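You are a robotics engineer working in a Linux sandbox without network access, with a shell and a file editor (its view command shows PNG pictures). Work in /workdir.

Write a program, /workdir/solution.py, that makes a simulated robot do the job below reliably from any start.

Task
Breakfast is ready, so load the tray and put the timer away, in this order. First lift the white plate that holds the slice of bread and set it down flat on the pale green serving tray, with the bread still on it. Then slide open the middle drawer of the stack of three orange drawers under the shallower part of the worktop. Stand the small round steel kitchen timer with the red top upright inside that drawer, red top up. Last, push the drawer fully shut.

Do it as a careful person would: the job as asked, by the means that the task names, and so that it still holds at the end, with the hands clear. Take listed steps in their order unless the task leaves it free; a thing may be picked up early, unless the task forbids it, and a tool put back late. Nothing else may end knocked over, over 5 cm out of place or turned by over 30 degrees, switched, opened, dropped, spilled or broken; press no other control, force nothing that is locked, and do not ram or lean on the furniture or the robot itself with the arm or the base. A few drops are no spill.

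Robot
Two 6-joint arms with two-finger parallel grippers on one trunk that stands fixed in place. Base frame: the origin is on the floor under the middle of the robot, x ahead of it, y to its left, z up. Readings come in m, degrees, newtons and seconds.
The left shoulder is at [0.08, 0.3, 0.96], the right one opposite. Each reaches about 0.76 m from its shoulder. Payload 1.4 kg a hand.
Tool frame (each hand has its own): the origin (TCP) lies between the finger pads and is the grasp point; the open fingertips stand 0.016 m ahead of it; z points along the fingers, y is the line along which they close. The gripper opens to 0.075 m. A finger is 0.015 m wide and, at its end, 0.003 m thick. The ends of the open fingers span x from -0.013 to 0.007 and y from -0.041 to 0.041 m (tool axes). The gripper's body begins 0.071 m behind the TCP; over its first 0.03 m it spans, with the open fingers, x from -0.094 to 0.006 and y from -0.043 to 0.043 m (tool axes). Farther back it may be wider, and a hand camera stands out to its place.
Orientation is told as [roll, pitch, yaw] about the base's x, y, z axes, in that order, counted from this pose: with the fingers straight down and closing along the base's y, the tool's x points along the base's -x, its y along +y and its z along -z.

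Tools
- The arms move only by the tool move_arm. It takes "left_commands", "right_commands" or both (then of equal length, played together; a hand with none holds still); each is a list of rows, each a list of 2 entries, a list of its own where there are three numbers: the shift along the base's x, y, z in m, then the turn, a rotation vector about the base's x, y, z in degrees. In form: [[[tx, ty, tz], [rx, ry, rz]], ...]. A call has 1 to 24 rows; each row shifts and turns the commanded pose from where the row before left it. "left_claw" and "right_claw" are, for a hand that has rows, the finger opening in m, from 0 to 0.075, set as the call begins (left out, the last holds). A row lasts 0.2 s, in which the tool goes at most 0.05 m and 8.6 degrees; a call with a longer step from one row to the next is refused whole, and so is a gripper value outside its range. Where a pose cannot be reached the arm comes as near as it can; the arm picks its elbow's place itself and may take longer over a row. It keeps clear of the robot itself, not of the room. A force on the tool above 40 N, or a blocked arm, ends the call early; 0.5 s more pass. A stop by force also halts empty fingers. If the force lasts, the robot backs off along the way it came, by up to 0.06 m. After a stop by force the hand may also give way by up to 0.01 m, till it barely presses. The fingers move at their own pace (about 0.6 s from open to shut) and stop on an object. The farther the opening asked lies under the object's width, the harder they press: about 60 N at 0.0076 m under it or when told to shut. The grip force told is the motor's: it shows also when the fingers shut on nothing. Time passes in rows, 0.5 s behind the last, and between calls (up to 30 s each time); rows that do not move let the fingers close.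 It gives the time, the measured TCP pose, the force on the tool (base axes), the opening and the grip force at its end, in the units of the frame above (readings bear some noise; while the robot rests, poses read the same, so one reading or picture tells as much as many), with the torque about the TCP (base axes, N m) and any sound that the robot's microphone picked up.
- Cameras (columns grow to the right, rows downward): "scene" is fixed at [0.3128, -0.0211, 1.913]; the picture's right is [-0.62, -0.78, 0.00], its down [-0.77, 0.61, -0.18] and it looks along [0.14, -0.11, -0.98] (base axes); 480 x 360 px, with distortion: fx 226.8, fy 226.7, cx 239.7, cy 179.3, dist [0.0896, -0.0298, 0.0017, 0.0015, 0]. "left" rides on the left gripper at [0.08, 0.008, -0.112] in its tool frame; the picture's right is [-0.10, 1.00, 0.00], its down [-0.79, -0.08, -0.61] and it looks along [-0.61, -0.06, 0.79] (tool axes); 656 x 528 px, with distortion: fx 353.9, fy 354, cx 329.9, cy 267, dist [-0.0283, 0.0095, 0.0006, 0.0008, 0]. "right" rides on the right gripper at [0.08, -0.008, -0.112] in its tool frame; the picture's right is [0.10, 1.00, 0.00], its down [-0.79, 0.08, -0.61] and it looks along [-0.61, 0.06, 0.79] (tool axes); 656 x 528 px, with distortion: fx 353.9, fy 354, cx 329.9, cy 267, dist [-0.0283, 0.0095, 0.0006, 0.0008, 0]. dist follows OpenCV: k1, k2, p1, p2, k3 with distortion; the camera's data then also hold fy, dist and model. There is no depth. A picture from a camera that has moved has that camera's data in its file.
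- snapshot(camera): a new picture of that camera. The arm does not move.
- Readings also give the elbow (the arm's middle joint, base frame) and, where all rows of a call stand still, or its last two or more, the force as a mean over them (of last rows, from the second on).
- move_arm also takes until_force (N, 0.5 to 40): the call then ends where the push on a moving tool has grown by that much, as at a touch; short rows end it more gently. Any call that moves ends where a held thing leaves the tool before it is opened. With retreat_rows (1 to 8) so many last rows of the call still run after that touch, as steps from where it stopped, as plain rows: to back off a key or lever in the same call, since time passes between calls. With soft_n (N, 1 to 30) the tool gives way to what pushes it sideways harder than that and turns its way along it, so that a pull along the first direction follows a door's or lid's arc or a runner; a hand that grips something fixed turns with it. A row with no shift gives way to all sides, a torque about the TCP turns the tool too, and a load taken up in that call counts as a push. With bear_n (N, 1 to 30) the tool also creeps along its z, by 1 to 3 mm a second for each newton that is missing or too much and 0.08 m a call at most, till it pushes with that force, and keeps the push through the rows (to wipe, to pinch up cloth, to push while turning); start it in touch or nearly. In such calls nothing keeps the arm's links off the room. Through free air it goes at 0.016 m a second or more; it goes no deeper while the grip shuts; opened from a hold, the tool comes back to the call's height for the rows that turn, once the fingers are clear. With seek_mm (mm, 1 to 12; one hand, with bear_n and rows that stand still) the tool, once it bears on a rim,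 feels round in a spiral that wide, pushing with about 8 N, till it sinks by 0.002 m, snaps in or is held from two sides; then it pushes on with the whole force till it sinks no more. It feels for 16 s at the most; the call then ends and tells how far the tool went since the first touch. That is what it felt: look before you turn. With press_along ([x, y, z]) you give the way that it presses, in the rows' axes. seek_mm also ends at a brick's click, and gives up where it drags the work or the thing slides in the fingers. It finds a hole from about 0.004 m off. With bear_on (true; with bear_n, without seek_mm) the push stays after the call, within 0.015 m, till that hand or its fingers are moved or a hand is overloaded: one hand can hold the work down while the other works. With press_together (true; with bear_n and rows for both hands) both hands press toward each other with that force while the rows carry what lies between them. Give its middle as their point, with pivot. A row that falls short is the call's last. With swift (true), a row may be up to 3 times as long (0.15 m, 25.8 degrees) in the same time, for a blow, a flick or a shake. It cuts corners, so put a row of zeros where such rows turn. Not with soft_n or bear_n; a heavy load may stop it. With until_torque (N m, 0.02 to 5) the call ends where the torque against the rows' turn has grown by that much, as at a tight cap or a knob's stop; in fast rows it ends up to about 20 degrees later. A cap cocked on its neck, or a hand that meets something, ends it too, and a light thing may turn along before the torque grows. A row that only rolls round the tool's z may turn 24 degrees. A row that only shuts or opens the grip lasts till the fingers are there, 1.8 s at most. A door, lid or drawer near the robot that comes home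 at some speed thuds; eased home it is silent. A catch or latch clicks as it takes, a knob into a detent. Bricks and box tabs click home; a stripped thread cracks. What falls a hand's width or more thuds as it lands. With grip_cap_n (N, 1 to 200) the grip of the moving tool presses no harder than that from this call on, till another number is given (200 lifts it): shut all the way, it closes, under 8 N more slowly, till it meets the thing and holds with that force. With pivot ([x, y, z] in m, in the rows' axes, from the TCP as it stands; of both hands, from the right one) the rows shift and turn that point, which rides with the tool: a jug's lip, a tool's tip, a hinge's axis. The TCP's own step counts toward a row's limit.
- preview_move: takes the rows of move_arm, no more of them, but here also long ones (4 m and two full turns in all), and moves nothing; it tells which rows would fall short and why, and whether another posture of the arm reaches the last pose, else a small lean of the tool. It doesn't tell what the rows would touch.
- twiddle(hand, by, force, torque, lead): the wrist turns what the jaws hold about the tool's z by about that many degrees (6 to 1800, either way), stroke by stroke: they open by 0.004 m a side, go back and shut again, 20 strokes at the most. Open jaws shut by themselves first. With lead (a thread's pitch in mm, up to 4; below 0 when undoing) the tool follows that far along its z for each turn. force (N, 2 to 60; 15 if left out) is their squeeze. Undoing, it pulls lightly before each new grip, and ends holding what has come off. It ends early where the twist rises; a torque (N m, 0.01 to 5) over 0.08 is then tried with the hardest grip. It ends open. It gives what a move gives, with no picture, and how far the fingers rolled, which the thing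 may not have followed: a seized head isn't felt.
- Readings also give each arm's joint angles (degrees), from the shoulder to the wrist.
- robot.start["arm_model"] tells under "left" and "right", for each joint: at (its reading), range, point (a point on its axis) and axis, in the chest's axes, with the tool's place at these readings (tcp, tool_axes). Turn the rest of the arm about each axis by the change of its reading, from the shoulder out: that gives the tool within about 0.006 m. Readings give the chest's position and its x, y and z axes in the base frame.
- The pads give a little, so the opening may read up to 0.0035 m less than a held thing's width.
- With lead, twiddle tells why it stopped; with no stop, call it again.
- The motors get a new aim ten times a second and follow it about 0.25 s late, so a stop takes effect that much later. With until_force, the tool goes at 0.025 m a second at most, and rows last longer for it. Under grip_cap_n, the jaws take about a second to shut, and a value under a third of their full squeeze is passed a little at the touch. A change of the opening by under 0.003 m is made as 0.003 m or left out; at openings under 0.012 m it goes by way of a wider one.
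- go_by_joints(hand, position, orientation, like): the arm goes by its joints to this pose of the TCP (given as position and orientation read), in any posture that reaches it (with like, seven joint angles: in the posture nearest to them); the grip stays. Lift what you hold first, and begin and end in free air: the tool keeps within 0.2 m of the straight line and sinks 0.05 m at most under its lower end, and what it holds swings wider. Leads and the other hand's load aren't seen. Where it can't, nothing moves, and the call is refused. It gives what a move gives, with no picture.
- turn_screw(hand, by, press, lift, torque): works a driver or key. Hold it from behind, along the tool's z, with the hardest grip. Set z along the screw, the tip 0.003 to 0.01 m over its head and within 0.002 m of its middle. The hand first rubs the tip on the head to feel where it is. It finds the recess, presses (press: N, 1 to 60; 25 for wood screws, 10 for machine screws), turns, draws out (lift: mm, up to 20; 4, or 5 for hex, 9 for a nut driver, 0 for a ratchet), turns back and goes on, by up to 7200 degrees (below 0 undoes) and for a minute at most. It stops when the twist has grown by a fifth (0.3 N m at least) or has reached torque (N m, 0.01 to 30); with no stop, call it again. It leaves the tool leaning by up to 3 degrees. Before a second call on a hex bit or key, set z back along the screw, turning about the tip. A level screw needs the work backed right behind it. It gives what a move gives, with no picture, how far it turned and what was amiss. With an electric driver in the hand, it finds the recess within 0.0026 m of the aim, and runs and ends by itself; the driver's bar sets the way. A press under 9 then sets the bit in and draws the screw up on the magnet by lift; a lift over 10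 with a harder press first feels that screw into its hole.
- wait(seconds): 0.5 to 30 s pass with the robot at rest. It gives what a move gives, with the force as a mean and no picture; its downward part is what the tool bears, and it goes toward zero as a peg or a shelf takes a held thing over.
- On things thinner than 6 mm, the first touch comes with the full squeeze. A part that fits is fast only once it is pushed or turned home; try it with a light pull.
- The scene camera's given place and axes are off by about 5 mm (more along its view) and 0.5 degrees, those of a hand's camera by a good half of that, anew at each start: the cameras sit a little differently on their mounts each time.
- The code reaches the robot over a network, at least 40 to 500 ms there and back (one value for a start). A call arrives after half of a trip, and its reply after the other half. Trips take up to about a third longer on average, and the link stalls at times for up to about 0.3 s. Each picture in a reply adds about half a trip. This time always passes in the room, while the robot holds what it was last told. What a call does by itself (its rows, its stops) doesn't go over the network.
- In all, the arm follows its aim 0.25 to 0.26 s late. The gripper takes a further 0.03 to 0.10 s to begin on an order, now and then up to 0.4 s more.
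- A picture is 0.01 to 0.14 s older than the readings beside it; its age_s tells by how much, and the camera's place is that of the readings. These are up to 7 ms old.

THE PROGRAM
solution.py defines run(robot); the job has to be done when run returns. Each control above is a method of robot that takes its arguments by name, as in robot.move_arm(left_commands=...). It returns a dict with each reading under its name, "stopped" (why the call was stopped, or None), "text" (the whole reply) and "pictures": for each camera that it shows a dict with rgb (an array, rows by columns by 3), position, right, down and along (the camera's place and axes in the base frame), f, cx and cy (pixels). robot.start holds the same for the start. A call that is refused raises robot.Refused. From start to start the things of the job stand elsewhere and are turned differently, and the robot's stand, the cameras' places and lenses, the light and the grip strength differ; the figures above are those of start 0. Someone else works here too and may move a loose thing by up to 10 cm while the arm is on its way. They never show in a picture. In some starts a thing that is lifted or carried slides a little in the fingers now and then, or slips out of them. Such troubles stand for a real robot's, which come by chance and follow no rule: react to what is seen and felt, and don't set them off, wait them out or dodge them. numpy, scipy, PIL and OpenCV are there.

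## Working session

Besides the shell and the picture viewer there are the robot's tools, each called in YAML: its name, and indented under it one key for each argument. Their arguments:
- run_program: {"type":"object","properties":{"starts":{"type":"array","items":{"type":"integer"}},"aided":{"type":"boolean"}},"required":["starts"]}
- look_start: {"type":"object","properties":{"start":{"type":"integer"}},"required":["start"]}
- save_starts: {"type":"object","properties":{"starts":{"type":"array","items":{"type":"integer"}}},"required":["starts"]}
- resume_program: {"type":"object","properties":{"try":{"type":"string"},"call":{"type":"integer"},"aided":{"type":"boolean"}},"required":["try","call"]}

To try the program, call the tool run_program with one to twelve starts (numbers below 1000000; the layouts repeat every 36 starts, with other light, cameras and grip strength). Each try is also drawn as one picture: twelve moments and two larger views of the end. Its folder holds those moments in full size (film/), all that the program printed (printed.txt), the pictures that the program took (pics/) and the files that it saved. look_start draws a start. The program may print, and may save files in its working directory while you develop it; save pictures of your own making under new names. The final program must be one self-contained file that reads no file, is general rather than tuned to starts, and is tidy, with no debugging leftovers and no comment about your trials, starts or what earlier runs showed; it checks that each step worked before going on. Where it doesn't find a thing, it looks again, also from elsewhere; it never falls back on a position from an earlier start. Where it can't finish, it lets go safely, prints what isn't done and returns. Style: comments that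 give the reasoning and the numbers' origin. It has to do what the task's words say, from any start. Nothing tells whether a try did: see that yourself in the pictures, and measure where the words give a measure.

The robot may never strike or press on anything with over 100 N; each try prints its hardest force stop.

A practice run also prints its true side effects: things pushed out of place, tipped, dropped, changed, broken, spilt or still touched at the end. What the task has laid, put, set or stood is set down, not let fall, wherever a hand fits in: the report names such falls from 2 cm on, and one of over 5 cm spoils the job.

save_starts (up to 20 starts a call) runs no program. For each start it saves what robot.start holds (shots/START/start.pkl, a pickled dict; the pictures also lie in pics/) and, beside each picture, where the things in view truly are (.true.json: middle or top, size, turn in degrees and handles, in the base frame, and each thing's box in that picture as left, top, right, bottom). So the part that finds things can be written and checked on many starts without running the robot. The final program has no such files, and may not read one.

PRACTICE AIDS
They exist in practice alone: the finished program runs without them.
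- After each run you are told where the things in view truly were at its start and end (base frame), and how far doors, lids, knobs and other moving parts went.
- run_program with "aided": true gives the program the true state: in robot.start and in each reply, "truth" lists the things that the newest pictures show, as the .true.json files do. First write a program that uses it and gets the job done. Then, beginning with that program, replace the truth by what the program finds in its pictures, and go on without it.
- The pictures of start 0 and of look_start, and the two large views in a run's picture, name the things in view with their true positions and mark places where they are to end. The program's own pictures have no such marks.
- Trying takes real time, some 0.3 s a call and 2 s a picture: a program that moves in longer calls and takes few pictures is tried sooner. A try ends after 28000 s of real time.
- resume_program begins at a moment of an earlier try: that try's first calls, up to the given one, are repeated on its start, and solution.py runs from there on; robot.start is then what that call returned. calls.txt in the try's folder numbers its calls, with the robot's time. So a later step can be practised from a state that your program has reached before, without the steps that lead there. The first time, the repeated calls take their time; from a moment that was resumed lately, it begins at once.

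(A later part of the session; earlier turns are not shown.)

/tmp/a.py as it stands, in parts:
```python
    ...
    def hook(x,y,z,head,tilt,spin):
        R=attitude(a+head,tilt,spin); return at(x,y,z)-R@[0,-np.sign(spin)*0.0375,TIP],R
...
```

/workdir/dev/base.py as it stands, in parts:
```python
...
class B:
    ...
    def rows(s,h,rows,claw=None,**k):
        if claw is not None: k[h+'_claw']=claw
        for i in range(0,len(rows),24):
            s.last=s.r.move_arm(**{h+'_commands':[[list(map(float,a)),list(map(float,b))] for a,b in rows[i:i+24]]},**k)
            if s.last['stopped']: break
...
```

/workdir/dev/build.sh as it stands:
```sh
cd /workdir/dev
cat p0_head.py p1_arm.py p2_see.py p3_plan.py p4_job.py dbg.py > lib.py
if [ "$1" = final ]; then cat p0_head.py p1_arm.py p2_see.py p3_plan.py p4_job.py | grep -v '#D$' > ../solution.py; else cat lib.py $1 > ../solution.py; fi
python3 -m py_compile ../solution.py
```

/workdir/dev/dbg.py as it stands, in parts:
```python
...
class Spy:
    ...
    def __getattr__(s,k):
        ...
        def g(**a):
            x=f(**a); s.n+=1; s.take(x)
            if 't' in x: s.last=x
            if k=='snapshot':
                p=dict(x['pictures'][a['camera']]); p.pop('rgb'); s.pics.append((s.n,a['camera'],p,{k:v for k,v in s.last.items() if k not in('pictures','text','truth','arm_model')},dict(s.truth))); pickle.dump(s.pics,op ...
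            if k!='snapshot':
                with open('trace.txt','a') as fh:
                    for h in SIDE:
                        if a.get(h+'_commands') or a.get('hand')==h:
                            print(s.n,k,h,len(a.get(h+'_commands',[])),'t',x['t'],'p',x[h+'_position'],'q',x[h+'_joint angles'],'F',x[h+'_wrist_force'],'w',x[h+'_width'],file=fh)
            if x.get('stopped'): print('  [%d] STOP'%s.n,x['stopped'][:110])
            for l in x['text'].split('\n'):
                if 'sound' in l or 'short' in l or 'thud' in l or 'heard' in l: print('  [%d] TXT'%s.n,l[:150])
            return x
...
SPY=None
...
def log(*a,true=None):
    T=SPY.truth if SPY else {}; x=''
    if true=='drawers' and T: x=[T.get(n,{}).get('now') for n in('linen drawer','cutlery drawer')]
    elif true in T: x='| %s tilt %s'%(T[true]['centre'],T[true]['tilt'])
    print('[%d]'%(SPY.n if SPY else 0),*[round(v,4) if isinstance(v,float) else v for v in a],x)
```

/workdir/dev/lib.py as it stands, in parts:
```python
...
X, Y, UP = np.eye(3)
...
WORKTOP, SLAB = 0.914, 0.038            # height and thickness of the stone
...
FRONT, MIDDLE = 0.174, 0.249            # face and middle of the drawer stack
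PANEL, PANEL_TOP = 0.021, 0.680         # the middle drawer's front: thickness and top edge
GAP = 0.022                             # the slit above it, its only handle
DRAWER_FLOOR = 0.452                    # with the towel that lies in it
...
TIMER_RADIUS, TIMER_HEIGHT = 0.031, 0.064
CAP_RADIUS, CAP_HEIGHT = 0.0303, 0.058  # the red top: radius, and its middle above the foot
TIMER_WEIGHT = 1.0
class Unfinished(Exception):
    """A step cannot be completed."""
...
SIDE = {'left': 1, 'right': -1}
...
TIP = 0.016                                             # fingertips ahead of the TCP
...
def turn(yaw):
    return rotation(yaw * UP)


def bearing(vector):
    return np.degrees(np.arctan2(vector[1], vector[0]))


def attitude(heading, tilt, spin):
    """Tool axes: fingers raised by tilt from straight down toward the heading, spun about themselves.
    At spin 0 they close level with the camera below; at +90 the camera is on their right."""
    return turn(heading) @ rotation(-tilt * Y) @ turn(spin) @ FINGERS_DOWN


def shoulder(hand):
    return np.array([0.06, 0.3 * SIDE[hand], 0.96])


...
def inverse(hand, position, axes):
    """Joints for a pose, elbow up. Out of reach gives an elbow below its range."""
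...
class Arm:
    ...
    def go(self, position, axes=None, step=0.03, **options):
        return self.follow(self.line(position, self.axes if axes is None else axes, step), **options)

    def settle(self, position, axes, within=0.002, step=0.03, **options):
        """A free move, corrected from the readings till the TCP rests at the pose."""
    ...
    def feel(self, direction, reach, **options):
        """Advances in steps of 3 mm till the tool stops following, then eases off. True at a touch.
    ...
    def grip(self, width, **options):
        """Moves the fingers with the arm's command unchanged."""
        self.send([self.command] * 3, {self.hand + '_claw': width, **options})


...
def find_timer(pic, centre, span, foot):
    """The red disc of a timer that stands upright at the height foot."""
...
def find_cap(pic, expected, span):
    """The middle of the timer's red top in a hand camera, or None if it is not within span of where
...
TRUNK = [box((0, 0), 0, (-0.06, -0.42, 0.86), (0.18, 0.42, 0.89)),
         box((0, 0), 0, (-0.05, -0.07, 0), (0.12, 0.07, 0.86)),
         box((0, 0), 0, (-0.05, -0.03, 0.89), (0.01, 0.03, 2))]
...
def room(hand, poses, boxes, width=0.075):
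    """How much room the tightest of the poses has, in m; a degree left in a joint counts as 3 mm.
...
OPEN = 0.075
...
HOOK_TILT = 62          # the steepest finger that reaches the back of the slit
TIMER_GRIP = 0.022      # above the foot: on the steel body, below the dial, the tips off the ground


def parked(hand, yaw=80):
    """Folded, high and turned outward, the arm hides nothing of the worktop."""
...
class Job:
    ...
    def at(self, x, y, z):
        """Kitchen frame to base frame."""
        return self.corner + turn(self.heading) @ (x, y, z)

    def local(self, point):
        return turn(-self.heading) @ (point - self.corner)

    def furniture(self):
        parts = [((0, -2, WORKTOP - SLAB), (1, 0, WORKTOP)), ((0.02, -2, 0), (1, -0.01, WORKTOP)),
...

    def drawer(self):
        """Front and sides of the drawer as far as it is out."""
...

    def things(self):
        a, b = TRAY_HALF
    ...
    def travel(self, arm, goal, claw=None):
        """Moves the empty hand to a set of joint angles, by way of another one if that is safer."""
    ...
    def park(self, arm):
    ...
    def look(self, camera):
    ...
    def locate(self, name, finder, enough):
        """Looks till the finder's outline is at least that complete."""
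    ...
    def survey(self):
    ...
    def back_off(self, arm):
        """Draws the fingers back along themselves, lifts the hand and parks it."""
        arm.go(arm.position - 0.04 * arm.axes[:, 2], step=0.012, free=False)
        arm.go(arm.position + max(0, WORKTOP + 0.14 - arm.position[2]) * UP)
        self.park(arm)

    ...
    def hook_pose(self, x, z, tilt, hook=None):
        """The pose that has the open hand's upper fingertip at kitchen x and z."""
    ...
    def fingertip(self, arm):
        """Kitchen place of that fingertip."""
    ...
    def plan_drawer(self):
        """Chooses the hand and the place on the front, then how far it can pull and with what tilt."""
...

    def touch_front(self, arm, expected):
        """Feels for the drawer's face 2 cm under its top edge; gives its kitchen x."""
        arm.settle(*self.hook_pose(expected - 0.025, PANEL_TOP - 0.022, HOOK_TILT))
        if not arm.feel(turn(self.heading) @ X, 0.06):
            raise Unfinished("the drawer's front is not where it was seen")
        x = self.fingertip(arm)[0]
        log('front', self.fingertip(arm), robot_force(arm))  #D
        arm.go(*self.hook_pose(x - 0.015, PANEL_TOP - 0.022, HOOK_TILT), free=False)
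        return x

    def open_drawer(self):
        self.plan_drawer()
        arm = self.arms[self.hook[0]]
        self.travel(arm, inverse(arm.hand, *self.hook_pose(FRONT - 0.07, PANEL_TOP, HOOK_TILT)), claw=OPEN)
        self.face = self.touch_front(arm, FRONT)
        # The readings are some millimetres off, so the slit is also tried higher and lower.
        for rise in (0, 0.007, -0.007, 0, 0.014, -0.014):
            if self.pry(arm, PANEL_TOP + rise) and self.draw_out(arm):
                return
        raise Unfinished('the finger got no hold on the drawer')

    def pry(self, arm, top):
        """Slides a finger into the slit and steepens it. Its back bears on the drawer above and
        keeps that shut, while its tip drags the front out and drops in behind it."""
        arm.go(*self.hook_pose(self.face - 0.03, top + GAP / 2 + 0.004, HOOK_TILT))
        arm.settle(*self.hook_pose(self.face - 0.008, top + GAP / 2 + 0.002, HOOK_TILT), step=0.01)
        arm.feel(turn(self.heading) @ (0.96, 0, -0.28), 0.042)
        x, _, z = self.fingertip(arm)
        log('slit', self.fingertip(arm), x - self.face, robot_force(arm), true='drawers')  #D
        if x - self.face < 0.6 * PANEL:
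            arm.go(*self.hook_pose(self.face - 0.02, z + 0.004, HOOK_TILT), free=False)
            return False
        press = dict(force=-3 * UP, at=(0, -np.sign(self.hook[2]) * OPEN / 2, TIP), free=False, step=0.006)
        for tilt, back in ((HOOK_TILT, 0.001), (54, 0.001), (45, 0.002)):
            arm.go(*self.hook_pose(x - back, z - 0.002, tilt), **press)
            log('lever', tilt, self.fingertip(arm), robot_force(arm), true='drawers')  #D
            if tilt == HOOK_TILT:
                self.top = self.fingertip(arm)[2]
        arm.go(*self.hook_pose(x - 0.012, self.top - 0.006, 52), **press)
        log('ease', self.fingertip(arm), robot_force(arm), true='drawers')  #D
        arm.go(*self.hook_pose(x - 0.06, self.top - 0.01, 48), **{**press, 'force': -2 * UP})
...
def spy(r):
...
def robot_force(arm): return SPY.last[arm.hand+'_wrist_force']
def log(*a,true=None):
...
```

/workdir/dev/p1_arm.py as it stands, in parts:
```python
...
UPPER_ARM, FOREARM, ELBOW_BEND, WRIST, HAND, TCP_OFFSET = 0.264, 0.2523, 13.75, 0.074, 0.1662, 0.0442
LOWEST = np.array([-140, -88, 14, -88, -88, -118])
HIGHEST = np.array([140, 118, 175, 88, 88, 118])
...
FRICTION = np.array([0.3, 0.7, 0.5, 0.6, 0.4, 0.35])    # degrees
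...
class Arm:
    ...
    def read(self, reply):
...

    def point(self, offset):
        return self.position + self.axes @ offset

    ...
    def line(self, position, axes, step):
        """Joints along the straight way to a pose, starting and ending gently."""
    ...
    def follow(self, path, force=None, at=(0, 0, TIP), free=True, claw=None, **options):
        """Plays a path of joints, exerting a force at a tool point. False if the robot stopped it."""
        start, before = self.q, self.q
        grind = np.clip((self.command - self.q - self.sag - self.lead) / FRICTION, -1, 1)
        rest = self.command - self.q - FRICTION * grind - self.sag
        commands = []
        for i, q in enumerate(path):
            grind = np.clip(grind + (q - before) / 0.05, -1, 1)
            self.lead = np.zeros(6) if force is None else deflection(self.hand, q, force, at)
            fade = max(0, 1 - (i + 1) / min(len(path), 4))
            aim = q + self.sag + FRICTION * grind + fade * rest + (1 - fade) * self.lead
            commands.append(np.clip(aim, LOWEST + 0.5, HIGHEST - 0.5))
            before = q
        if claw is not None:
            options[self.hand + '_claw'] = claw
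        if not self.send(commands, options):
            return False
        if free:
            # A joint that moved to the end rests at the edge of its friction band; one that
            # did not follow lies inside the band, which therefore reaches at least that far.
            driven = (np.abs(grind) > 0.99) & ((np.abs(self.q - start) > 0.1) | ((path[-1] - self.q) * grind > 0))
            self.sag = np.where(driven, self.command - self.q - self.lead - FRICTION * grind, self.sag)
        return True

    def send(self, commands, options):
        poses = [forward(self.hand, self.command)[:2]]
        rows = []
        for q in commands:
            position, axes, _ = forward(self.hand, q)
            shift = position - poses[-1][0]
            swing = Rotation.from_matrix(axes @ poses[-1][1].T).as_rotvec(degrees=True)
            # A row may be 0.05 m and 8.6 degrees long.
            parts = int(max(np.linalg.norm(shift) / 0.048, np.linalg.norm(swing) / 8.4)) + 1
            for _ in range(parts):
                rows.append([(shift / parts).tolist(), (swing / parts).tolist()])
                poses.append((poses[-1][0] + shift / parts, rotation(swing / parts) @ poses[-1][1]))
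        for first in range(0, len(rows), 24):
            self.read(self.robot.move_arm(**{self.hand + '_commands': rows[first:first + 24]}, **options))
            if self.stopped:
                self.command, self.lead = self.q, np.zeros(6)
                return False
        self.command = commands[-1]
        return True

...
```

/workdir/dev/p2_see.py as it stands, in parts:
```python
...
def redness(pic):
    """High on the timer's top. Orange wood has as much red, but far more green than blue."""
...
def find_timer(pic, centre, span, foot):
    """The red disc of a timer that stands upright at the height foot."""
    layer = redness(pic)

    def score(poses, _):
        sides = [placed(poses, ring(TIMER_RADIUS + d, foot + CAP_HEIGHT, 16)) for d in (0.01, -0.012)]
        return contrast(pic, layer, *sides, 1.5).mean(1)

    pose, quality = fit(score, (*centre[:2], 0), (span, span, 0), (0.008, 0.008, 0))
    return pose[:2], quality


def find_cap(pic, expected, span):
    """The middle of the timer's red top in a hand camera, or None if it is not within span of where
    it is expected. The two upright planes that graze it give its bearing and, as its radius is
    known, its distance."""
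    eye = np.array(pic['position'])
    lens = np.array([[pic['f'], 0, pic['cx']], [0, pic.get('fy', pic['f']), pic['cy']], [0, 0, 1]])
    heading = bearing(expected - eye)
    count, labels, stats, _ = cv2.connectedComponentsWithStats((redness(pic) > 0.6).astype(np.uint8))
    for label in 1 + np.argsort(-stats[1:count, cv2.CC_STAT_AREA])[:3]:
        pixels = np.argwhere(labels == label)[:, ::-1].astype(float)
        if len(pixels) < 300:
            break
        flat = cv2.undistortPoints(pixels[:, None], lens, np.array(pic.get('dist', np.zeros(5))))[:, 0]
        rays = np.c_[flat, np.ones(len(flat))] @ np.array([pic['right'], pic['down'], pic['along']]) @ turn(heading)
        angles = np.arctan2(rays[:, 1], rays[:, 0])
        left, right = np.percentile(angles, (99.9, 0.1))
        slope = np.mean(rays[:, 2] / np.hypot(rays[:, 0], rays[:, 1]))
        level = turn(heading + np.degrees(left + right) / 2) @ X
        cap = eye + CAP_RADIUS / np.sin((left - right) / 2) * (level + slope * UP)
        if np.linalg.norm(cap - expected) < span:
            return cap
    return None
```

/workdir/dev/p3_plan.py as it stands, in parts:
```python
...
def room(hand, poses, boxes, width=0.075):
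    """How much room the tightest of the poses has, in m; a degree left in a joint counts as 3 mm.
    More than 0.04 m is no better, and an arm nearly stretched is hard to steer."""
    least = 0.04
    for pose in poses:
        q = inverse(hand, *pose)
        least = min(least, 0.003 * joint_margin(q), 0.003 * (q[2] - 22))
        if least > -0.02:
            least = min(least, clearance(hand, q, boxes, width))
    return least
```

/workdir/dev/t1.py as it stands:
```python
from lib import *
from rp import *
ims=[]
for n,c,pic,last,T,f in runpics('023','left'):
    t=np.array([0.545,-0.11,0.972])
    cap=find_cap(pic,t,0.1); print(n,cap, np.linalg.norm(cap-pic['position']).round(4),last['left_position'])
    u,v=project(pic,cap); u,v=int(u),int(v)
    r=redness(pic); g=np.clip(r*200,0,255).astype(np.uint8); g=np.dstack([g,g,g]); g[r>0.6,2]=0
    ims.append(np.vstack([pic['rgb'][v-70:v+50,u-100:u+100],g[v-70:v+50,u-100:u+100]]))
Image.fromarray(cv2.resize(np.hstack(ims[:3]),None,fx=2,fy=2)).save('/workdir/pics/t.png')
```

View /workdir/pics/t.png

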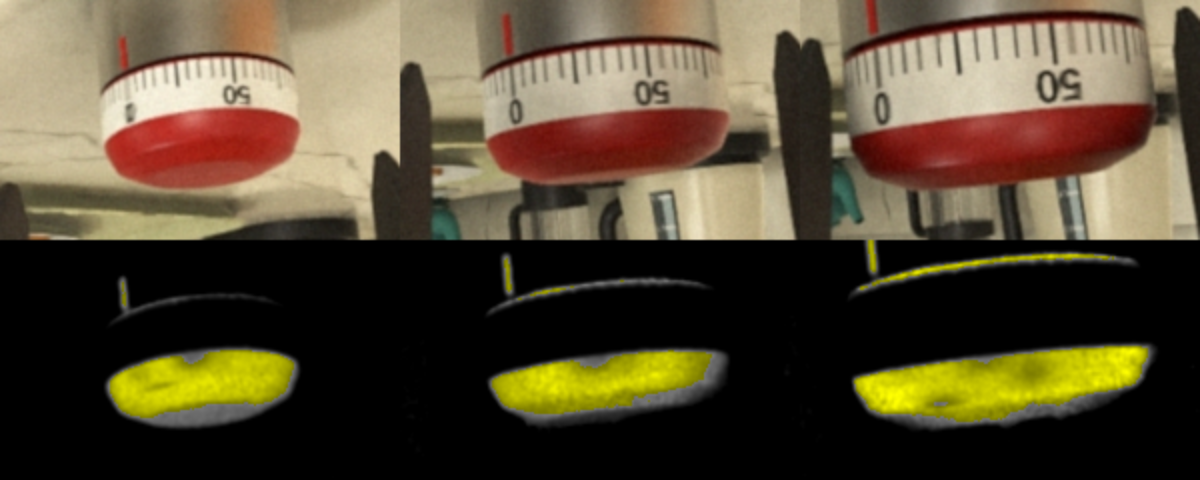

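```bash
cd /workdir/dev; python3 - <<'E'
import re
def sub(f,a,b,cnt=1):
    s=open(f).read(); assert a in s,(f,a); open(f,'w').write(s.replace(a,b,cnt))
# arm
sub('p1_arm.py',"LOWEST = np.array([-140, -88, 14, -88, -88, -118])","# The elbow is kept 10 degrees from straight: beyond, it can snap through to its other side.\nLOWEST = np.array([-140, -88, 24, -88, -88, -118])")
sub('p1_arm.py',"""            commands.append(np.clip(aim, LOWEST + 0.5, HIGHEST - 0.5))
""","""            # Shoulder and wrist make up for a stretch that is cut short, so the hand stays on its line.
            aim += max(0, LOWEST[2] - aim[2]) * np.array([0, -0.5, 1, -0.5, 0, 0])
            commands.append(np.clip(aim, LOWEST, HIGHEST))
""")
sub('p1_arm.py',"""            self.sag = np.where(driven, self.command - self.q - self.lead - FRICTION * grind, self.sag)
""","""            seen = self.command - self.q - self.lead - FRICTION * grind
            self.sag = np.clip(np.where(driven, seen, self.sag), -6, 6)
""")
sub('p1_arm.py',"""            self.read(self.robot.move_arm(**{self.hand + '_commands': rows[first:first + 24]}, **options))
            if self.stopped:
                self.command, self.lead = self.q, np.zeros(6)
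                return False
""","""            reply = self.robot.move_arm(**{self.hand + '_commands': rows[first:first + 24]}, **options)
            self.read(reply)
            # After a stop, or a row that fell short, the robot goes on from where the arm is.
            if self.stopped or 'out of reach' in reply['text']:
                self.command, self.lead = self.q, np.zeros(6)
                return False
""")
sub('p1_arm.py',"""    def point(self, offset):""","""    def holds(self):
        return self.squeeze > 10 and self.width > 0.002

    def point(self, offset):""")
sub('p3_plan.py',"0.003 * (q[2] - 22))","0.002 * (q[2] - 26))")
sub('p2_see.py',"""    count, labels, stats, _ = cv2.connectedComponentsWithStats((redness(pic) > 0.6).astype(np.uint8))
    for label in 1 + np.argsort(-stats[1:count, cv2.CC_STAT_AREA])[:3]:
        pixels = np.argwhere(labels == label)[:, ::-1].astype(float)
        if len(pixels) < 300:
            break
""","""    layer = redness(pic)
    # The sheen at the top's edges is paler than its middle; nothing round it passes 0.2.
    _, labels = cv2.connectedComponents((layer > 0.3).astype(np.uint8))
    strong = np.bincount(labels[layer > 0.6], minlength=1)
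    for label in np.argsort(-strong)[:3]:
        if strong[label] < 200:
            break
        pixels = np.argwhere(labels == label)[:, ::-1].astype(float)
""")
E
bash build.sh; python3 t1.py
```

```text
120 [ 0.5518 -0.1084  0.9584] 0.2314 [0.4848, -0.0548, 1.0014]
125 [ 0.5549 -0.1075  0.9613] 0.186 [0.5167, -0.0772, 0.9618]
130 [ 0.5521 -0.1078  0.9648] 0.1476 [0.5432, -0.1016, 0.9545]
141 [ 0.5519 -0.1069  0.9596] 0.2266 [0.4879, -0.058, 1.0063]
146 [ 0.5517 -0.1092  0.9615] 0.1809 [0.5195, -0.082, 0.9693]
149 [ 0.5526 -0.1086  0.9643] 0.1501 [0.5401, -0.1021, 0.9507]
161 [ 0.5503 -0.1098  0.9593] 0.2286 [0.4881, -0.0571, 1.0084]
166 [ 0.5531 -0.1077  0.9612] 0.1819 [0.5179, -0.0818, 0.9684]
171 [ 0.5547 -0.1059  0.9647] 0.1491 [0.5431, -0.1005, 0.9492]
183 [ 0.5504 -0.11    0.959 ] 0.2317 [0.4832, -0.0555, 1.0013]
188 [ 0.5545 -0.1068  0.9623] 0.1876 [0.5136, -0.0766, 0.961]
193 [ 0.5539 -0.1074  0.9659] 0.1504 [0.5428, -0.0993, 0.9499]
205 [ 0.5496 -0.1106  0.9584] 0.2312 [0.4839, -0.0565, 1.0036]
210 [ 0.5524 -0.1096  0.9612] 0.1788 [0.52, -0.0862, 0.9719]
213 [ 0.5532 -0.1085  0.9642] 0.1521 [0.5387, -0.1012, 0.9508]
```

```bash
cd /workdir/dev; python3 - <<'E'
s=open('p4_job.py').read()
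a=s.index("    def touch_front(self")
s=s[:a]+'''    def touch_front(self, arm, expected):
        """Feels for the drawer's face 2 cm under its top edge; gives its kitchen x."""
        arm.settle(*self.hook_pose(expected - 0.03, PANEL_TOP - 0.022, HOOK_TILT), within=0.004)
        if not arm.feel(turn(self.heading) @ X, 0.075):
            raise Unfinished("the drawer's front is not where it was seen")
        x = self.fingertip(arm)[0]
        log('front', self.fingertip(arm), robot_force(arm), true='drawers')  #D
        arm.go(*self.hook_pose(x - 0.015, PANEL_TOP - 0.022, HOOK_TILT), free=False)
        return x

    def open_drawer(self):
        self.plan_drawer()
        arm = self.arms[self.hook[0]]
        self.travel(arm, inverse(arm.hand, *self.hook_pose(FRONT - 0.07, PANEL_TOP, HOOK_TILT)), claw=OPEN)
        self.face = front = self.touch_front(arm, FRONT)
        # The readings are some millimetres off, so the slit is also tried higher and lower.
        for rise in (0, 0.007, -0.007, 0, 0.014, -0.014, 0):
            if self.pry(arm, front, PANEL_TOP + rise):
                if self.draw_out(arm):
                    return
                # The finger slipped off somewhere: sweep the drawer to where it can be felt for.
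                self.push_in(arm)
                front = self.touch_front(arm, self.face - 0.03)
        raise Unfinished('the finger got no hold on the drawer')

    def pry(self, arm, front, top):
        """Slides a finger into the slit and steepens it. Its back bears on the drawer above and
        keeps that shut, while its tip drags the front out by a centimetre. That makes room for
        a second stroke, in which the tip goes down behind the front."""
        arm.go(*self.hook_pose(front - 0.03, top + GAP / 2 + 0.004, HOOK_TILT))
        arm.settle(*self.hook_pose(front - 0.008, top + GAP / 2 + 0.002, HOOK_TILT), step=0.01)
        arm.feel(turn(self.heading) @ (0.96, 0, -0.28), 0.042)
        x, _, z = self.fingertip(arm)
        log('slit', self.fingertip(arm), x - front, robot_force(arm), true='drawers')  #D
        if x - front < 0.6 * PANEL:
            arm.go(*self.hook_pose(front - 0.02, z + 0.004, HOOK_TILT), free=False)
            return False
        press = dict(force=-3 * UP, at=(0, -np.sign(self.hook[2]) * OPEN / 2, TIP), free=False, step=0.006)
        arm.go(*self.hook_pose(x - 0.001, z - 0.002, HOOK_TILT), **press)
        self.top = self.fingertip(arm)[2]
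        log('top', self.fingertip(arm), robot_force(arm), true='drawers')  #D
        for ahead, down, tilt in ((-0.002, 0.002, 45), (-0.004, 0.002, 58), (0.004, 0.008, 58), (0.002, 0.012, 45),
                                  (-0.012, 0.014, 50), (-0.06, 0.018, 45)):
            arm.go(*self.hook_pose(x + ahead, self.top - down, tilt), **press)
            log('lever', tilt, self.fingertip(arm), robot_force(arm), true='drawers')  #D
        return True

    def slide(self, arm, x, tilt, step):
        """Moves the finger to kitchen x, 2 cm below the front's top."""
        arm.go(*self.hook_pose(x, self.top - 0.022, tilt), step=step, free=False)

    def draw_out(self, arm):
        back = self.face + PANEL
        self.slide(arm, back - 0.12, 28, 0.015)
        # The runners' drag bends the soft wrist by some centimetres; it is led like a sag.
        unloaded = arm.sag
        arm.settle(*self.hook_pose(back - self.pull, self.top - 0.022, self.pull_tilt), within=0.012, step=0.015)
        log('pulled', self.fingertip(arm), arm.sag, robot_force(arm), true='drawers')  #D
        arm.sag = unloaded
        # Centred on the front and shut lightly, the fingers tell whether it came along, and how far.
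        arm.go(arm.position + (OPEN - PANEL) / 2 * turn(self.heading) @ X, free=False)
        arm.grip(PANEL - 0.006)
        thickness = arm.width
        self.opening = self.face + PANEL / 2 - self.local(arm.position)[0]
        log('squeeze', thickness, arm.squeeze, self.opening, true='drawers')  #D
        arm.grip(OPEN)
        arm.go(arm.position + 0.07 * UP, free=False)
        self.park(arm)
        return thickness > PANEL - 0.003

    def push_in(self, arm):
        """Pushes the drawer to 3 cm from shut, slowly, so that what stands in it stays put."""
        # Far out there is no room between the front and the robot, so the open hand first takes
        # the front between its fingers from above and pushes with the outer one.
        x = self.face - self.opening + (PANEL + OPEN) / 2
        self.travel(arm, inverse(arm.hand, *self.hook_pose(x, self.top + 0.08, self.pull_tilt)), claw=OPEN)
        arm.settle(*self.hook_pose(x, self.top + 0.025, self.pull_tilt), within=0.004)
        self.slide(arm, x, self.pull_tilt, 0.01)
        self.slide(arm, self.face - 0.14 + OPEN, 15, 0.01)
        log('half shut', self.fingertip(arm), true='drawers')  #D
        front = self.fingertip(arm)[0] - OPEN
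        arm.go(arm.position - 0.015 * turn(self.heading) @ X, free=False)
        arm.go(arm.position + 0.07 * UP)
        arm.go(*self.hook_pose(front - 0.04, self.top + 0.05, 35))
        self.slide(arm, front - 0.04, 35, 0.02)
        log('before', self.fingertip(arm), true='drawers')  #D
        self.slide(arm, self.face - 0.1, 55, 0.008)
        self.slide(arm, self.face - 0.025, HOOK_TILT, 0.008)
        log('pushed', self.fingertip(arm), true='drawers')  #D
        self.opening = 0.0

    def shut_drawer(self):
        arm = self.arms[self.hook[0]]
        self.push_in(arm)
        # The arm gives about 1 mm a newton here, so aiming past the face is a light push.
        for beyond in (0.008, 0.016, 0.024):
            self.slide(arm, self.face + beyond, HOOK_TILT, 0.003)
            log('home', self.fingertip(arm), robot_force(arm), true='drawers')  #D
            self.slide(arm, self.face - 0.02, HOOK_TILT, 0.01)
            shut = self.touch_front(arm, self.face) > self.face - 0.002
            if shut:
                break
        arm.go(*self.hook_pose(self.face - 0.07, PANEL_TOP, HOOK_TILT))
        self.park(arm)
        if not shut:
            raise Unfinished('the drawer does not go home')

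    # ------------------------------------------------------------ the timer

    def plan_timer(self, spots):
        """Gives the room left, the hand, the tilt, the headings for taking and putting, and one of
        the spots. The timer stays upright only if it is set down with the tilt it was taken with;
        past 50 degrees the hand's camera would reach the ground."""
        def best_heading(hand, tilt, foot):
            boxes = TRUNK + self.things()[:1] if foot[2] == WORKTOP else self.furniture() + self.drawer()
            way = [np.append(foot[:2], z) for z in np.linspace(foot[2] + TIMER_GRIP, CARRY_HEIGHT, 2 if foot[2] == WORKTOP else 6)]
            radial = bearing(foot - shoulder(hand))
            return max((room(hand, [(point, attitude(radial + aside, tilt, 0)) for point in way], boxes)
                        - 0.0001 * abs(aside), radial + aside) for aside in range(-60, 61, 15))

        plans = []
        for hand, tilt in itertools.product(SIDE, range(26, 51, 4)):
            taking, heading = best_heading(hand, tilt, np.append(self.timer, WORKTOP))
            for i, spot in enumerate(spots if taking > -0.02 else spots[:1]):
                putting, inward = best_heading(hand, tilt, spot)
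                plans.append((min(taking, putting) + 0.1 * (taking + putting) - 0.0004 * tilt - 0.0005 * i,
                              min(taking, putting), hand, tilt, heading, inward, spot))
        return max(plans, key=lambda plan: plan[0])[1:]

    def take_timer(self, arm, axes):
        """Steers the open hand round the timer by its camera (6 mm to spare a side) and grips."""
        grasp = np.append(self.timer, WORKTOP + TIMER_GRIP)
        self.travel(arm, inverse(arm.hand, grasp - 0.1 * axes[:, 2] + 0.05 * UP, axes), claw=OPEN)
        for back, span in ((0.1, 0.045), (0.07, 0.018), (0.04, 0.015)):
            arm.settle(grasp - back * axes[:, 2], axes, within=0.004, step=0.015)
            cap = find_cap(self.look(arm.hand), grasp + GRIP_TO_CAP, span)
            log('cap', cap, arm.position, arm.q[2], true='kitchen timer')  #D
            if cap is None:
                return False
            grasp = cap - GRIP_TO_CAP
        arm.go(grasp, axes, step=0.01, free=False)
        log('round', (arm.position - grasp) * 1000, arm.q[2], true='kitchen timer')  #D
        arm.grip(0.0)
        log('grip', arm.width, arm.position, true='kitchen timer')  #D
        if abs(arm.width - 2 * TIMER_RADIUS) < 0.006:
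            return True
        arm.grip(OPEN)
        return False

    def stand_timer(self, arm, spot, axes):
        """Carries the held timer to a spot and sets it down. True if it is seen upright there."""
        load = dict(force=TIMER_WEIGHT * UP, at=(0, 0, 0), step=0.02)
        hover = spot + (TIMER_GRIP + 0.025) * UP
        for pose in ((np.append(arm.position[:2], CARRY_HEIGHT), arm.axes), (np.append(spot[:2], CARRY_HEIGHT), axes), (hover, axes)):
            arrived = arm.settle(*pose, within=0.008, **load)
            log('carry', arrived, arm.width, arm.position, arm.sag, true='kitchen timer')  #D
            if not arm.holds():
                return False
            if not arrived:
                raise Unfinished('the hand with the timer met something on its way')
        if not arm.feel(-UP, 0.06, **load):
            raise Unfinished('the timer found nothing to stand on')
        log('floor', arm.position, true='kitchen timer')  #D
        stand = arm.position
        arm.go(stand - 0.002 * UP, axes, free=False)
        arm.grip(OPEN)
        log('let go', arm.position, true='kitchen timer')  #D
        arm.go(stand - 0.02 * axes[:, 2] + 0.07 * UP, axes, step=0.012, free=False)
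        cap = find_cap(self.look(arm.hand), stand + GRIP_TO_CAP, 0.02)
        log('cap', cap, true='kitchen timer')  #D
        arm.go(np.append(spot[:2], max(0.8, arm.position[2])), axes)
        return cap is not None

    def stow_timer(self):
        inside = [self.at(x, MIDDLE + y, DRAWER_FLOOR) for y in (0, 0.05, -0.05) for x in (0.04, 0.07, 0.01)]
        relay = self.at(0.05, -0.05, WORKTOP)
        for _ in range(6):
            self.timer = self.locate('timer', self.see_timer, 0.4)
            plan = self.plan_timer(inside)
            # Only the worktop's corner is sure to be in reach of the hand that reaches the drawer.
            if plan[0] < 0.008 and np.linalg.norm(self.timer - relay[:2]) > 0.025:
                plan = self.plan_timer([relay])
            log('plan timer', plan)  #D
            spare, hand, tilt, heading, inward, spot = plan
            if spare < -0.015:
                raise Unfinished('the timer is out of reach')
            arm = self.arms[hand]
            stands = self.take_timer(arm, attitude(heading, tilt, 0)) and self.stand_timer(arm, spot, attitude(inward, tilt, 0))
            self.back_off(arm)
            if stands and spot is not relay:
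                log('in drawer', find_timer(self.look('scene'), spot, 0.1, DRAWER_FLOOR))  #D
                return
        raise Unfinished('the timer did not get into the drawer')


def run(robot):
    robot = spy(robot)  #D
    job = Job(robot)
    steps = [('plate on the tray', job.load_tray), ('drawer open', job.open_drawer),
             ('timer in the drawer', job.stow_timer), ('drawer shut', job.shut_drawer)]
    try:
        job.survey()
        while steps:
            steps[0][1]()
            del steps[0]
    except (Unfinished, robot.Refused) as trouble:
        print('Not done: %s (%s).' % (', '.join(name for name, _ in steps), trouble))


'''
s=s.replace("the tips off the ground\n","the tips off the ground\nGRIP_TO_CAP = (CAP_HEIGHT - TIMER_GRIP) * UP\nCARRY_HEIGHT = WORKTOP + TIMER_GRIP + 0.03\n")
s=s.replace("""        arm.go(arm.position - 0.04 * arm.axes[:, 2], step=0.012, free=False)
        arm.go(arm.position + max(0, WORKTOP + 0.14 - arm.position[2]) * UP)
""","""        if arm.position[2] > WORKTOP - 0.05:
            arm.go(arm.position - 0.04 * arm.axes[:, 2], step=0.012, free=False)
            arm.go(arm.position + max(0, WORKTOP + 0.14 - arm.position[2]) * UP)
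""")
open('p4_job.py','w').write(s)
s=open('p1_arm.py').read(); open('p1_arm.py','w').write(s.replace("-6, 6)","-10, 10)"))
E
bash build.sh; cat > t2.py <<'E'
from lib import *
import time
class R: pass
def mk(hx,hy,yaw=0):
    j=Job.__new__(Job); j.heading=yaw; j.corner=np.array([hx,hy,0])+turn(yaw)@(-0.176,-0.249,0); j.opening=0
    j.tray=np.array([*j.at(0.2,-0.44,0)[:2],yaw]); j.timer=j.at(0.043,-0.053,0)[:2]; return j
import lib; lib.log=lambda *a,**k:None
if __name__=='__main__':
  for hx,hy,yaw in [(0.668,0.192,0),(0.628,0.542,0),(0.728,0.342,0),(0.578,0.142,0),(0.728,0.242,0),(0.578,0.342,0),(0.628,0.242,0),(0.678,0.442,0)]:
    j=mk(hx,hy,yaw); j.plan_drawer(); j.opening=j.pull-0.01
    inside = [j.at(x, MIDDLE + y, DRAWER_FLOOR) for y in (0, 0.05, -0.05) for x in (0.04, 0.07, 0.01)]
    t=time.time(); p=j.plan_timer(inside); print(hx,hy,j.hook,j.pull,j.pull_tilt,np.round(p[0],3),p[1:3],np.round(p[3:5]),j.local(p[5]).round(2),round(time.time()-t,1))
E
python3 t2.py; python3 ../tab.py | cut -c1-100 | head -40
```

```text
0.668 0.192 ('left', 0.24900000000000003, -90) 0.37 0 0.038 ('left', 50) [-41. -27.] [0.07 0.25 0.45] 2.3
0.628 0.542 ('left', 0.24900000000000003, 90) 0.37 10 0.04 ('left', 26) [-8. 31.] [0.01 0.25 0.45] 3.5
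0.728 0.342 ('left', 0.24900000000000003, -90) 0.37 20 0.035 ('left', 42) [-26.  35.] [0.04 0.25 0.45] 2.0
0.578 0.142 ('left', 0.24900000000000003, -90) 0.31 -10 0.033 ('left', 42) [-50. -51.] [0.07 0.25 0.45] 2.7
0.728 0.242 ('left', 0.24900000000000003, -90) 0.37 20 0.017 ('left', 50) [-34. -51.] [0.04 0.25 0.45] 1.5
0.578 0.342 ('left', 0.32900000000000007, 90) 0.31 0 0.036 ('left', 26) [-34.  51.] [0.04 0.25 0.45] 5.1
0.628 0.242 ('left', 0.24900000000000003, -90) 0.35 0 0.04 ('left', 38) [-40.  -7.] [0.07 0.25 0.45] 3.9
0.678 0.442 ('left', 0.24900000000000003, -90) 0.35 -10 0.04 ('left', 26) [-18.  16.] [0.04 0.25 0.45] 3.9Traceback (most recent call last):
  File "/workdir/dev/../tab.py", line 5, in <module>
    for t in json.load(open(f'shots/{s}/pics/000_{c}.true.json'))['things']:
                       ~~~~^^^^^^^^^^^^^^^^^^^^^^^^^^^^^^^^^^^^^
FileNotFoundError: [Errno 2] No such file or directory: 'shots/0/pics/000_scene.true.json'
```

```bash
cd /workdir/dev; python3 - <<'E'
s=open('dbg.py').read()
s=s.replace("print('  [%d] STOP'%s.n,x['stopped'][:110])","log('STOP',x['stopped'][:130])").replace("print('  [%d] TXT'%s.n,l[:150])","log('TXT',l[:150])")
s=s.replace("for v in a],x)","for v in a],x,file=open('log.txt','a') if SPY else None)")
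open('dbg.py','w').write(s)
E
bash build.sh; ls ../runs/024_start0
```

```text
calls.txt
film
film.png
printed.txt
solution.py
trace.txt
```

run_program:
  starts: [0,4,20]
  aided: true

```text
start 0: the program ran to its end; ended at 814 s after 434 calls; force stops 0; side effects: none; picture: runs/026_start0/film.png
truly, at the start (base frame, m): side plate middle [0.7, -0.21, 0.924], turned -90.0 degrees; serving tray top [0.69, -0.5, 0.917], turned 6.0 degrees; linen drawer middle [0.863, 0.192, 0.535], slid to 0.0 (shut 0.0, open 0.4); kitchen timer middle [0.545, -0.11, 0.931], turned -90.0 degrees; dial middle [0.545, -0.11, 0.962], turned to 0.0 degrees (shut 0.0, open 355.0); slice of bread middle [0.699, -0.21, 0.927]; utensil drawer middle [0.707, -0.333, 0.767], slid to 0.0 (shut 0.0, open 0.4); disposal switch middle [0.68, 0.483, 0.77], turned to -7.0 degrees (shut -7.0, open 7.0); serving tray middle [0.69, -0.5, 0.923], turned 5.0 degrees
truly, at the end (base frame, m): side plate middle [0.723, -0.499, 0.927], turned -110.0 degrees; serving tray top [0.69, -0.5, 0.917], turned 6.0 degrees; linen drawer middle [0.863, 0.192, 0.535], slid to 0.0 (shut 0.0, open 0.4); kitchen timer middle [0.918, 0.195, 0.47], turned -77.0 degrees
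truly, parts that move: linen drawer slides from 0 (shut) to 400 (open) mm: 0 at the start, 0 to 359.2 on the way, 0 at the end; dial turns from 0 (shut) to 355 (open) degrees: 0 at the start, 0 to 0.7 on the way, 0.7 at the end; utensil drawer slides from 0 (shut) to 400 (open) mm: 0 at the start, 0 to 0 on the way, 0 at the end; disposal switch turns from -7 (shut) to 7 (open) degrees: -7 at the start, -7 to -7 on the way, -7 at the end; kettle switch turns from 0 (shut) to 14 (open) degrees: 0 at the start, 0 to 0 on the way, 0 at the end; tea drawer slides from 0 (shut) to 400 (open) mm: 0 at the start, 0 to 0 on the way, 0 at the end; cutlery drawer slides from 0 (shut) to 400 (open) mm: 0 at the start, 0 to 0 on the way, -0 at the end; pan drawer slides from 0 (shut) to 400 (open) mm: 0 at the start, 0 to 0 on the way, 0 at the end

start 4: the program ran to its end; ended at 382 s after 230 calls; force stops 0; side effects: none; picture: runs/026_start4/film.png
truly, at the start (base frame, m): side plate middle [0.65, -0.26, 0.924], turned -90.0 degrees; serving tray top [0.643, -0.574, 0.917], turned 5.0 degrees; linen drawer middle [0.813, 0.142, 0.535], slid to 0.0 (shut 0.0, open 0.4); kitchen timer middle [0.495, -0.16, 0.931], turned -90.0 degrees; dial middle [0.495, -0.16, 0.962], turned to 0.0 degrees (shut 0.0, open 355.0); slice of bread middle [0.649, -0.26, 0.927]; disposal switch middle [0.63, 0.433, 0.77], turned to -7.0 degrees (shut -7.0, open 7.0); utensil drawer middle [0.657, -0.383, 0.767], slid to 0.0 (shut 0.0, open 0.4); serving tray middle [0.643, -0.574, 0.923], turned 4.0 degrees
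truly, at the end (base frame, m): side plate middle [0.672, -0.571, 0.927], turned -106.0 degrees; serving tray top [0.643, -0.574, 0.917], turned 5.0 degrees; linen drawer middle [0.813, 0.142, 0.535], slid to 0.0 (shut 0.0, open 0.4); kitchen timer middle [0.495, -0.16, 0.931], turned -90.0 degrees; cutlery drawer middle [0.816, 0.142, 0.767], slid to -0.0 (shut 0.0, open 0.4); disposal switch middle [0.63, 0.433, 0.77], turned to -7.0 degrees (shut -7.0, open 7.0); dial middle [0.495, -0.16, 0.962], turned to 0.0 degrees (shut 0.0, open 355.0)
truly, parts that move: linen drawer slides from 0 (shut) to 400 (open) mm: 0 at the start, 0 to 126 on the way, 0 at the end; dial turns from 0 (shut) to 355 (open) degrees: 0 at the start, 0 to 0 on the way, 0 at the end; disposal switch turns from -7 (shut) to 7 (open) degrees: -7 at the start, -7 to -7 on the way, -7 at the end; utensil drawer slides from 0 (shut) to 400 (open) mm: 0 at the start, 0 to 0 on the way, 0 at the end; kettle switch turns from 0 (shut) to 14 (open) degrees: 0 at the start, 0 to 0 on the way, 0 at the end; tea drawer slides from 0 (shut) to 400 (open) mm: 0 at the start, 0 to 0 on the way, 0 at the end; kitchen scale tare button slides from 0 (shut) to 2 (open) mm: -0 at the start, -0 to -0 on the way, -0 at the end; cutlery drawer slides from 0 (shut) to 400 (open) mm: 0 at the start, 0 to 0 on the way, -0 at the end
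Not done: drawer open, timer in the drawer, drawer shut (the finger got no hold on the drawer).

start 20: the program ran to its end; ended at 726 s after 360 calls; force stops 0; side effects: none; picture: runs/026_start20/film.png
truly, at the start (base frame, m): side plate middle [0.6, -0.26, 0.924], turned -90.0 degrees; serving tray top [0.634, -0.606, 0.917], turned 5.0 degrees; linen drawer middle [0.763, 0.142, 0.535], slid to 0.0 (shut 0.0, open 0.4); kitchen timer middle [0.445, -0.16, 0.931], turned -90.0 degrees; dial middle [0.445, -0.16, 0.962], turned to 0.0 degrees (shut 0.0, open 355.0); slice of bread middle [0.599, -0.26, 0.927]; utensil drawer middle [0.607, -0.383, 0.767], slid to 0.0 (shut 0.0, open 0.4); cutlery drawer middle [0.766, 0.142, 0.767], slid to 0.0 (shut 0.0, open 0.4); serving tray middle [0.634, -0.606, 0.923], turned 4.0 degrees
truly, at the end (base frame, m): side plate middle [0.67, -0.598, 0.927], turned -108.0 degrees; serving tray top [0.634, -0.606, 0.917], turned 5.0 degrees; linen drawer middle [0.763, 0.142, 0.535], slid to 0.0 (shut 0.0, open 0.4); kitchen timer middle [0.771, 0.157, 0.47], turned -92.0 degrees; inside of the linen drawer top [0.81, 0.142, 0.449], turned -90.0 degrees
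truly, parts that move: linen drawer slides from 0 (shut) to 400 (open) mm: 0 at the start, 0 to 296.3 on the way, 0 at the end; dial turns from 0 (shut) to 355 (open) degrees: 0 at the start, 0 to 0 on the way, 0 at the end; utensil drawer slides from 0 (shut) to 400 (open) mm: 0 at the start, 0 to 0 on the way, 0 at the end; cutlery drawer slides from 0 (shut) to 400 (open) mm: 0 at the start, 0 to 0 on the way, -0 at the end; kettle switch turns from 0 (shut) to 14 (open) degrees: 0 at the start, 0 to 0 on the way, 0 at the end; kettle lid turns from 0 (shut) to 82 (open) degrees: -0 at the start, -0 to -0 on the way, -0 at the end
```

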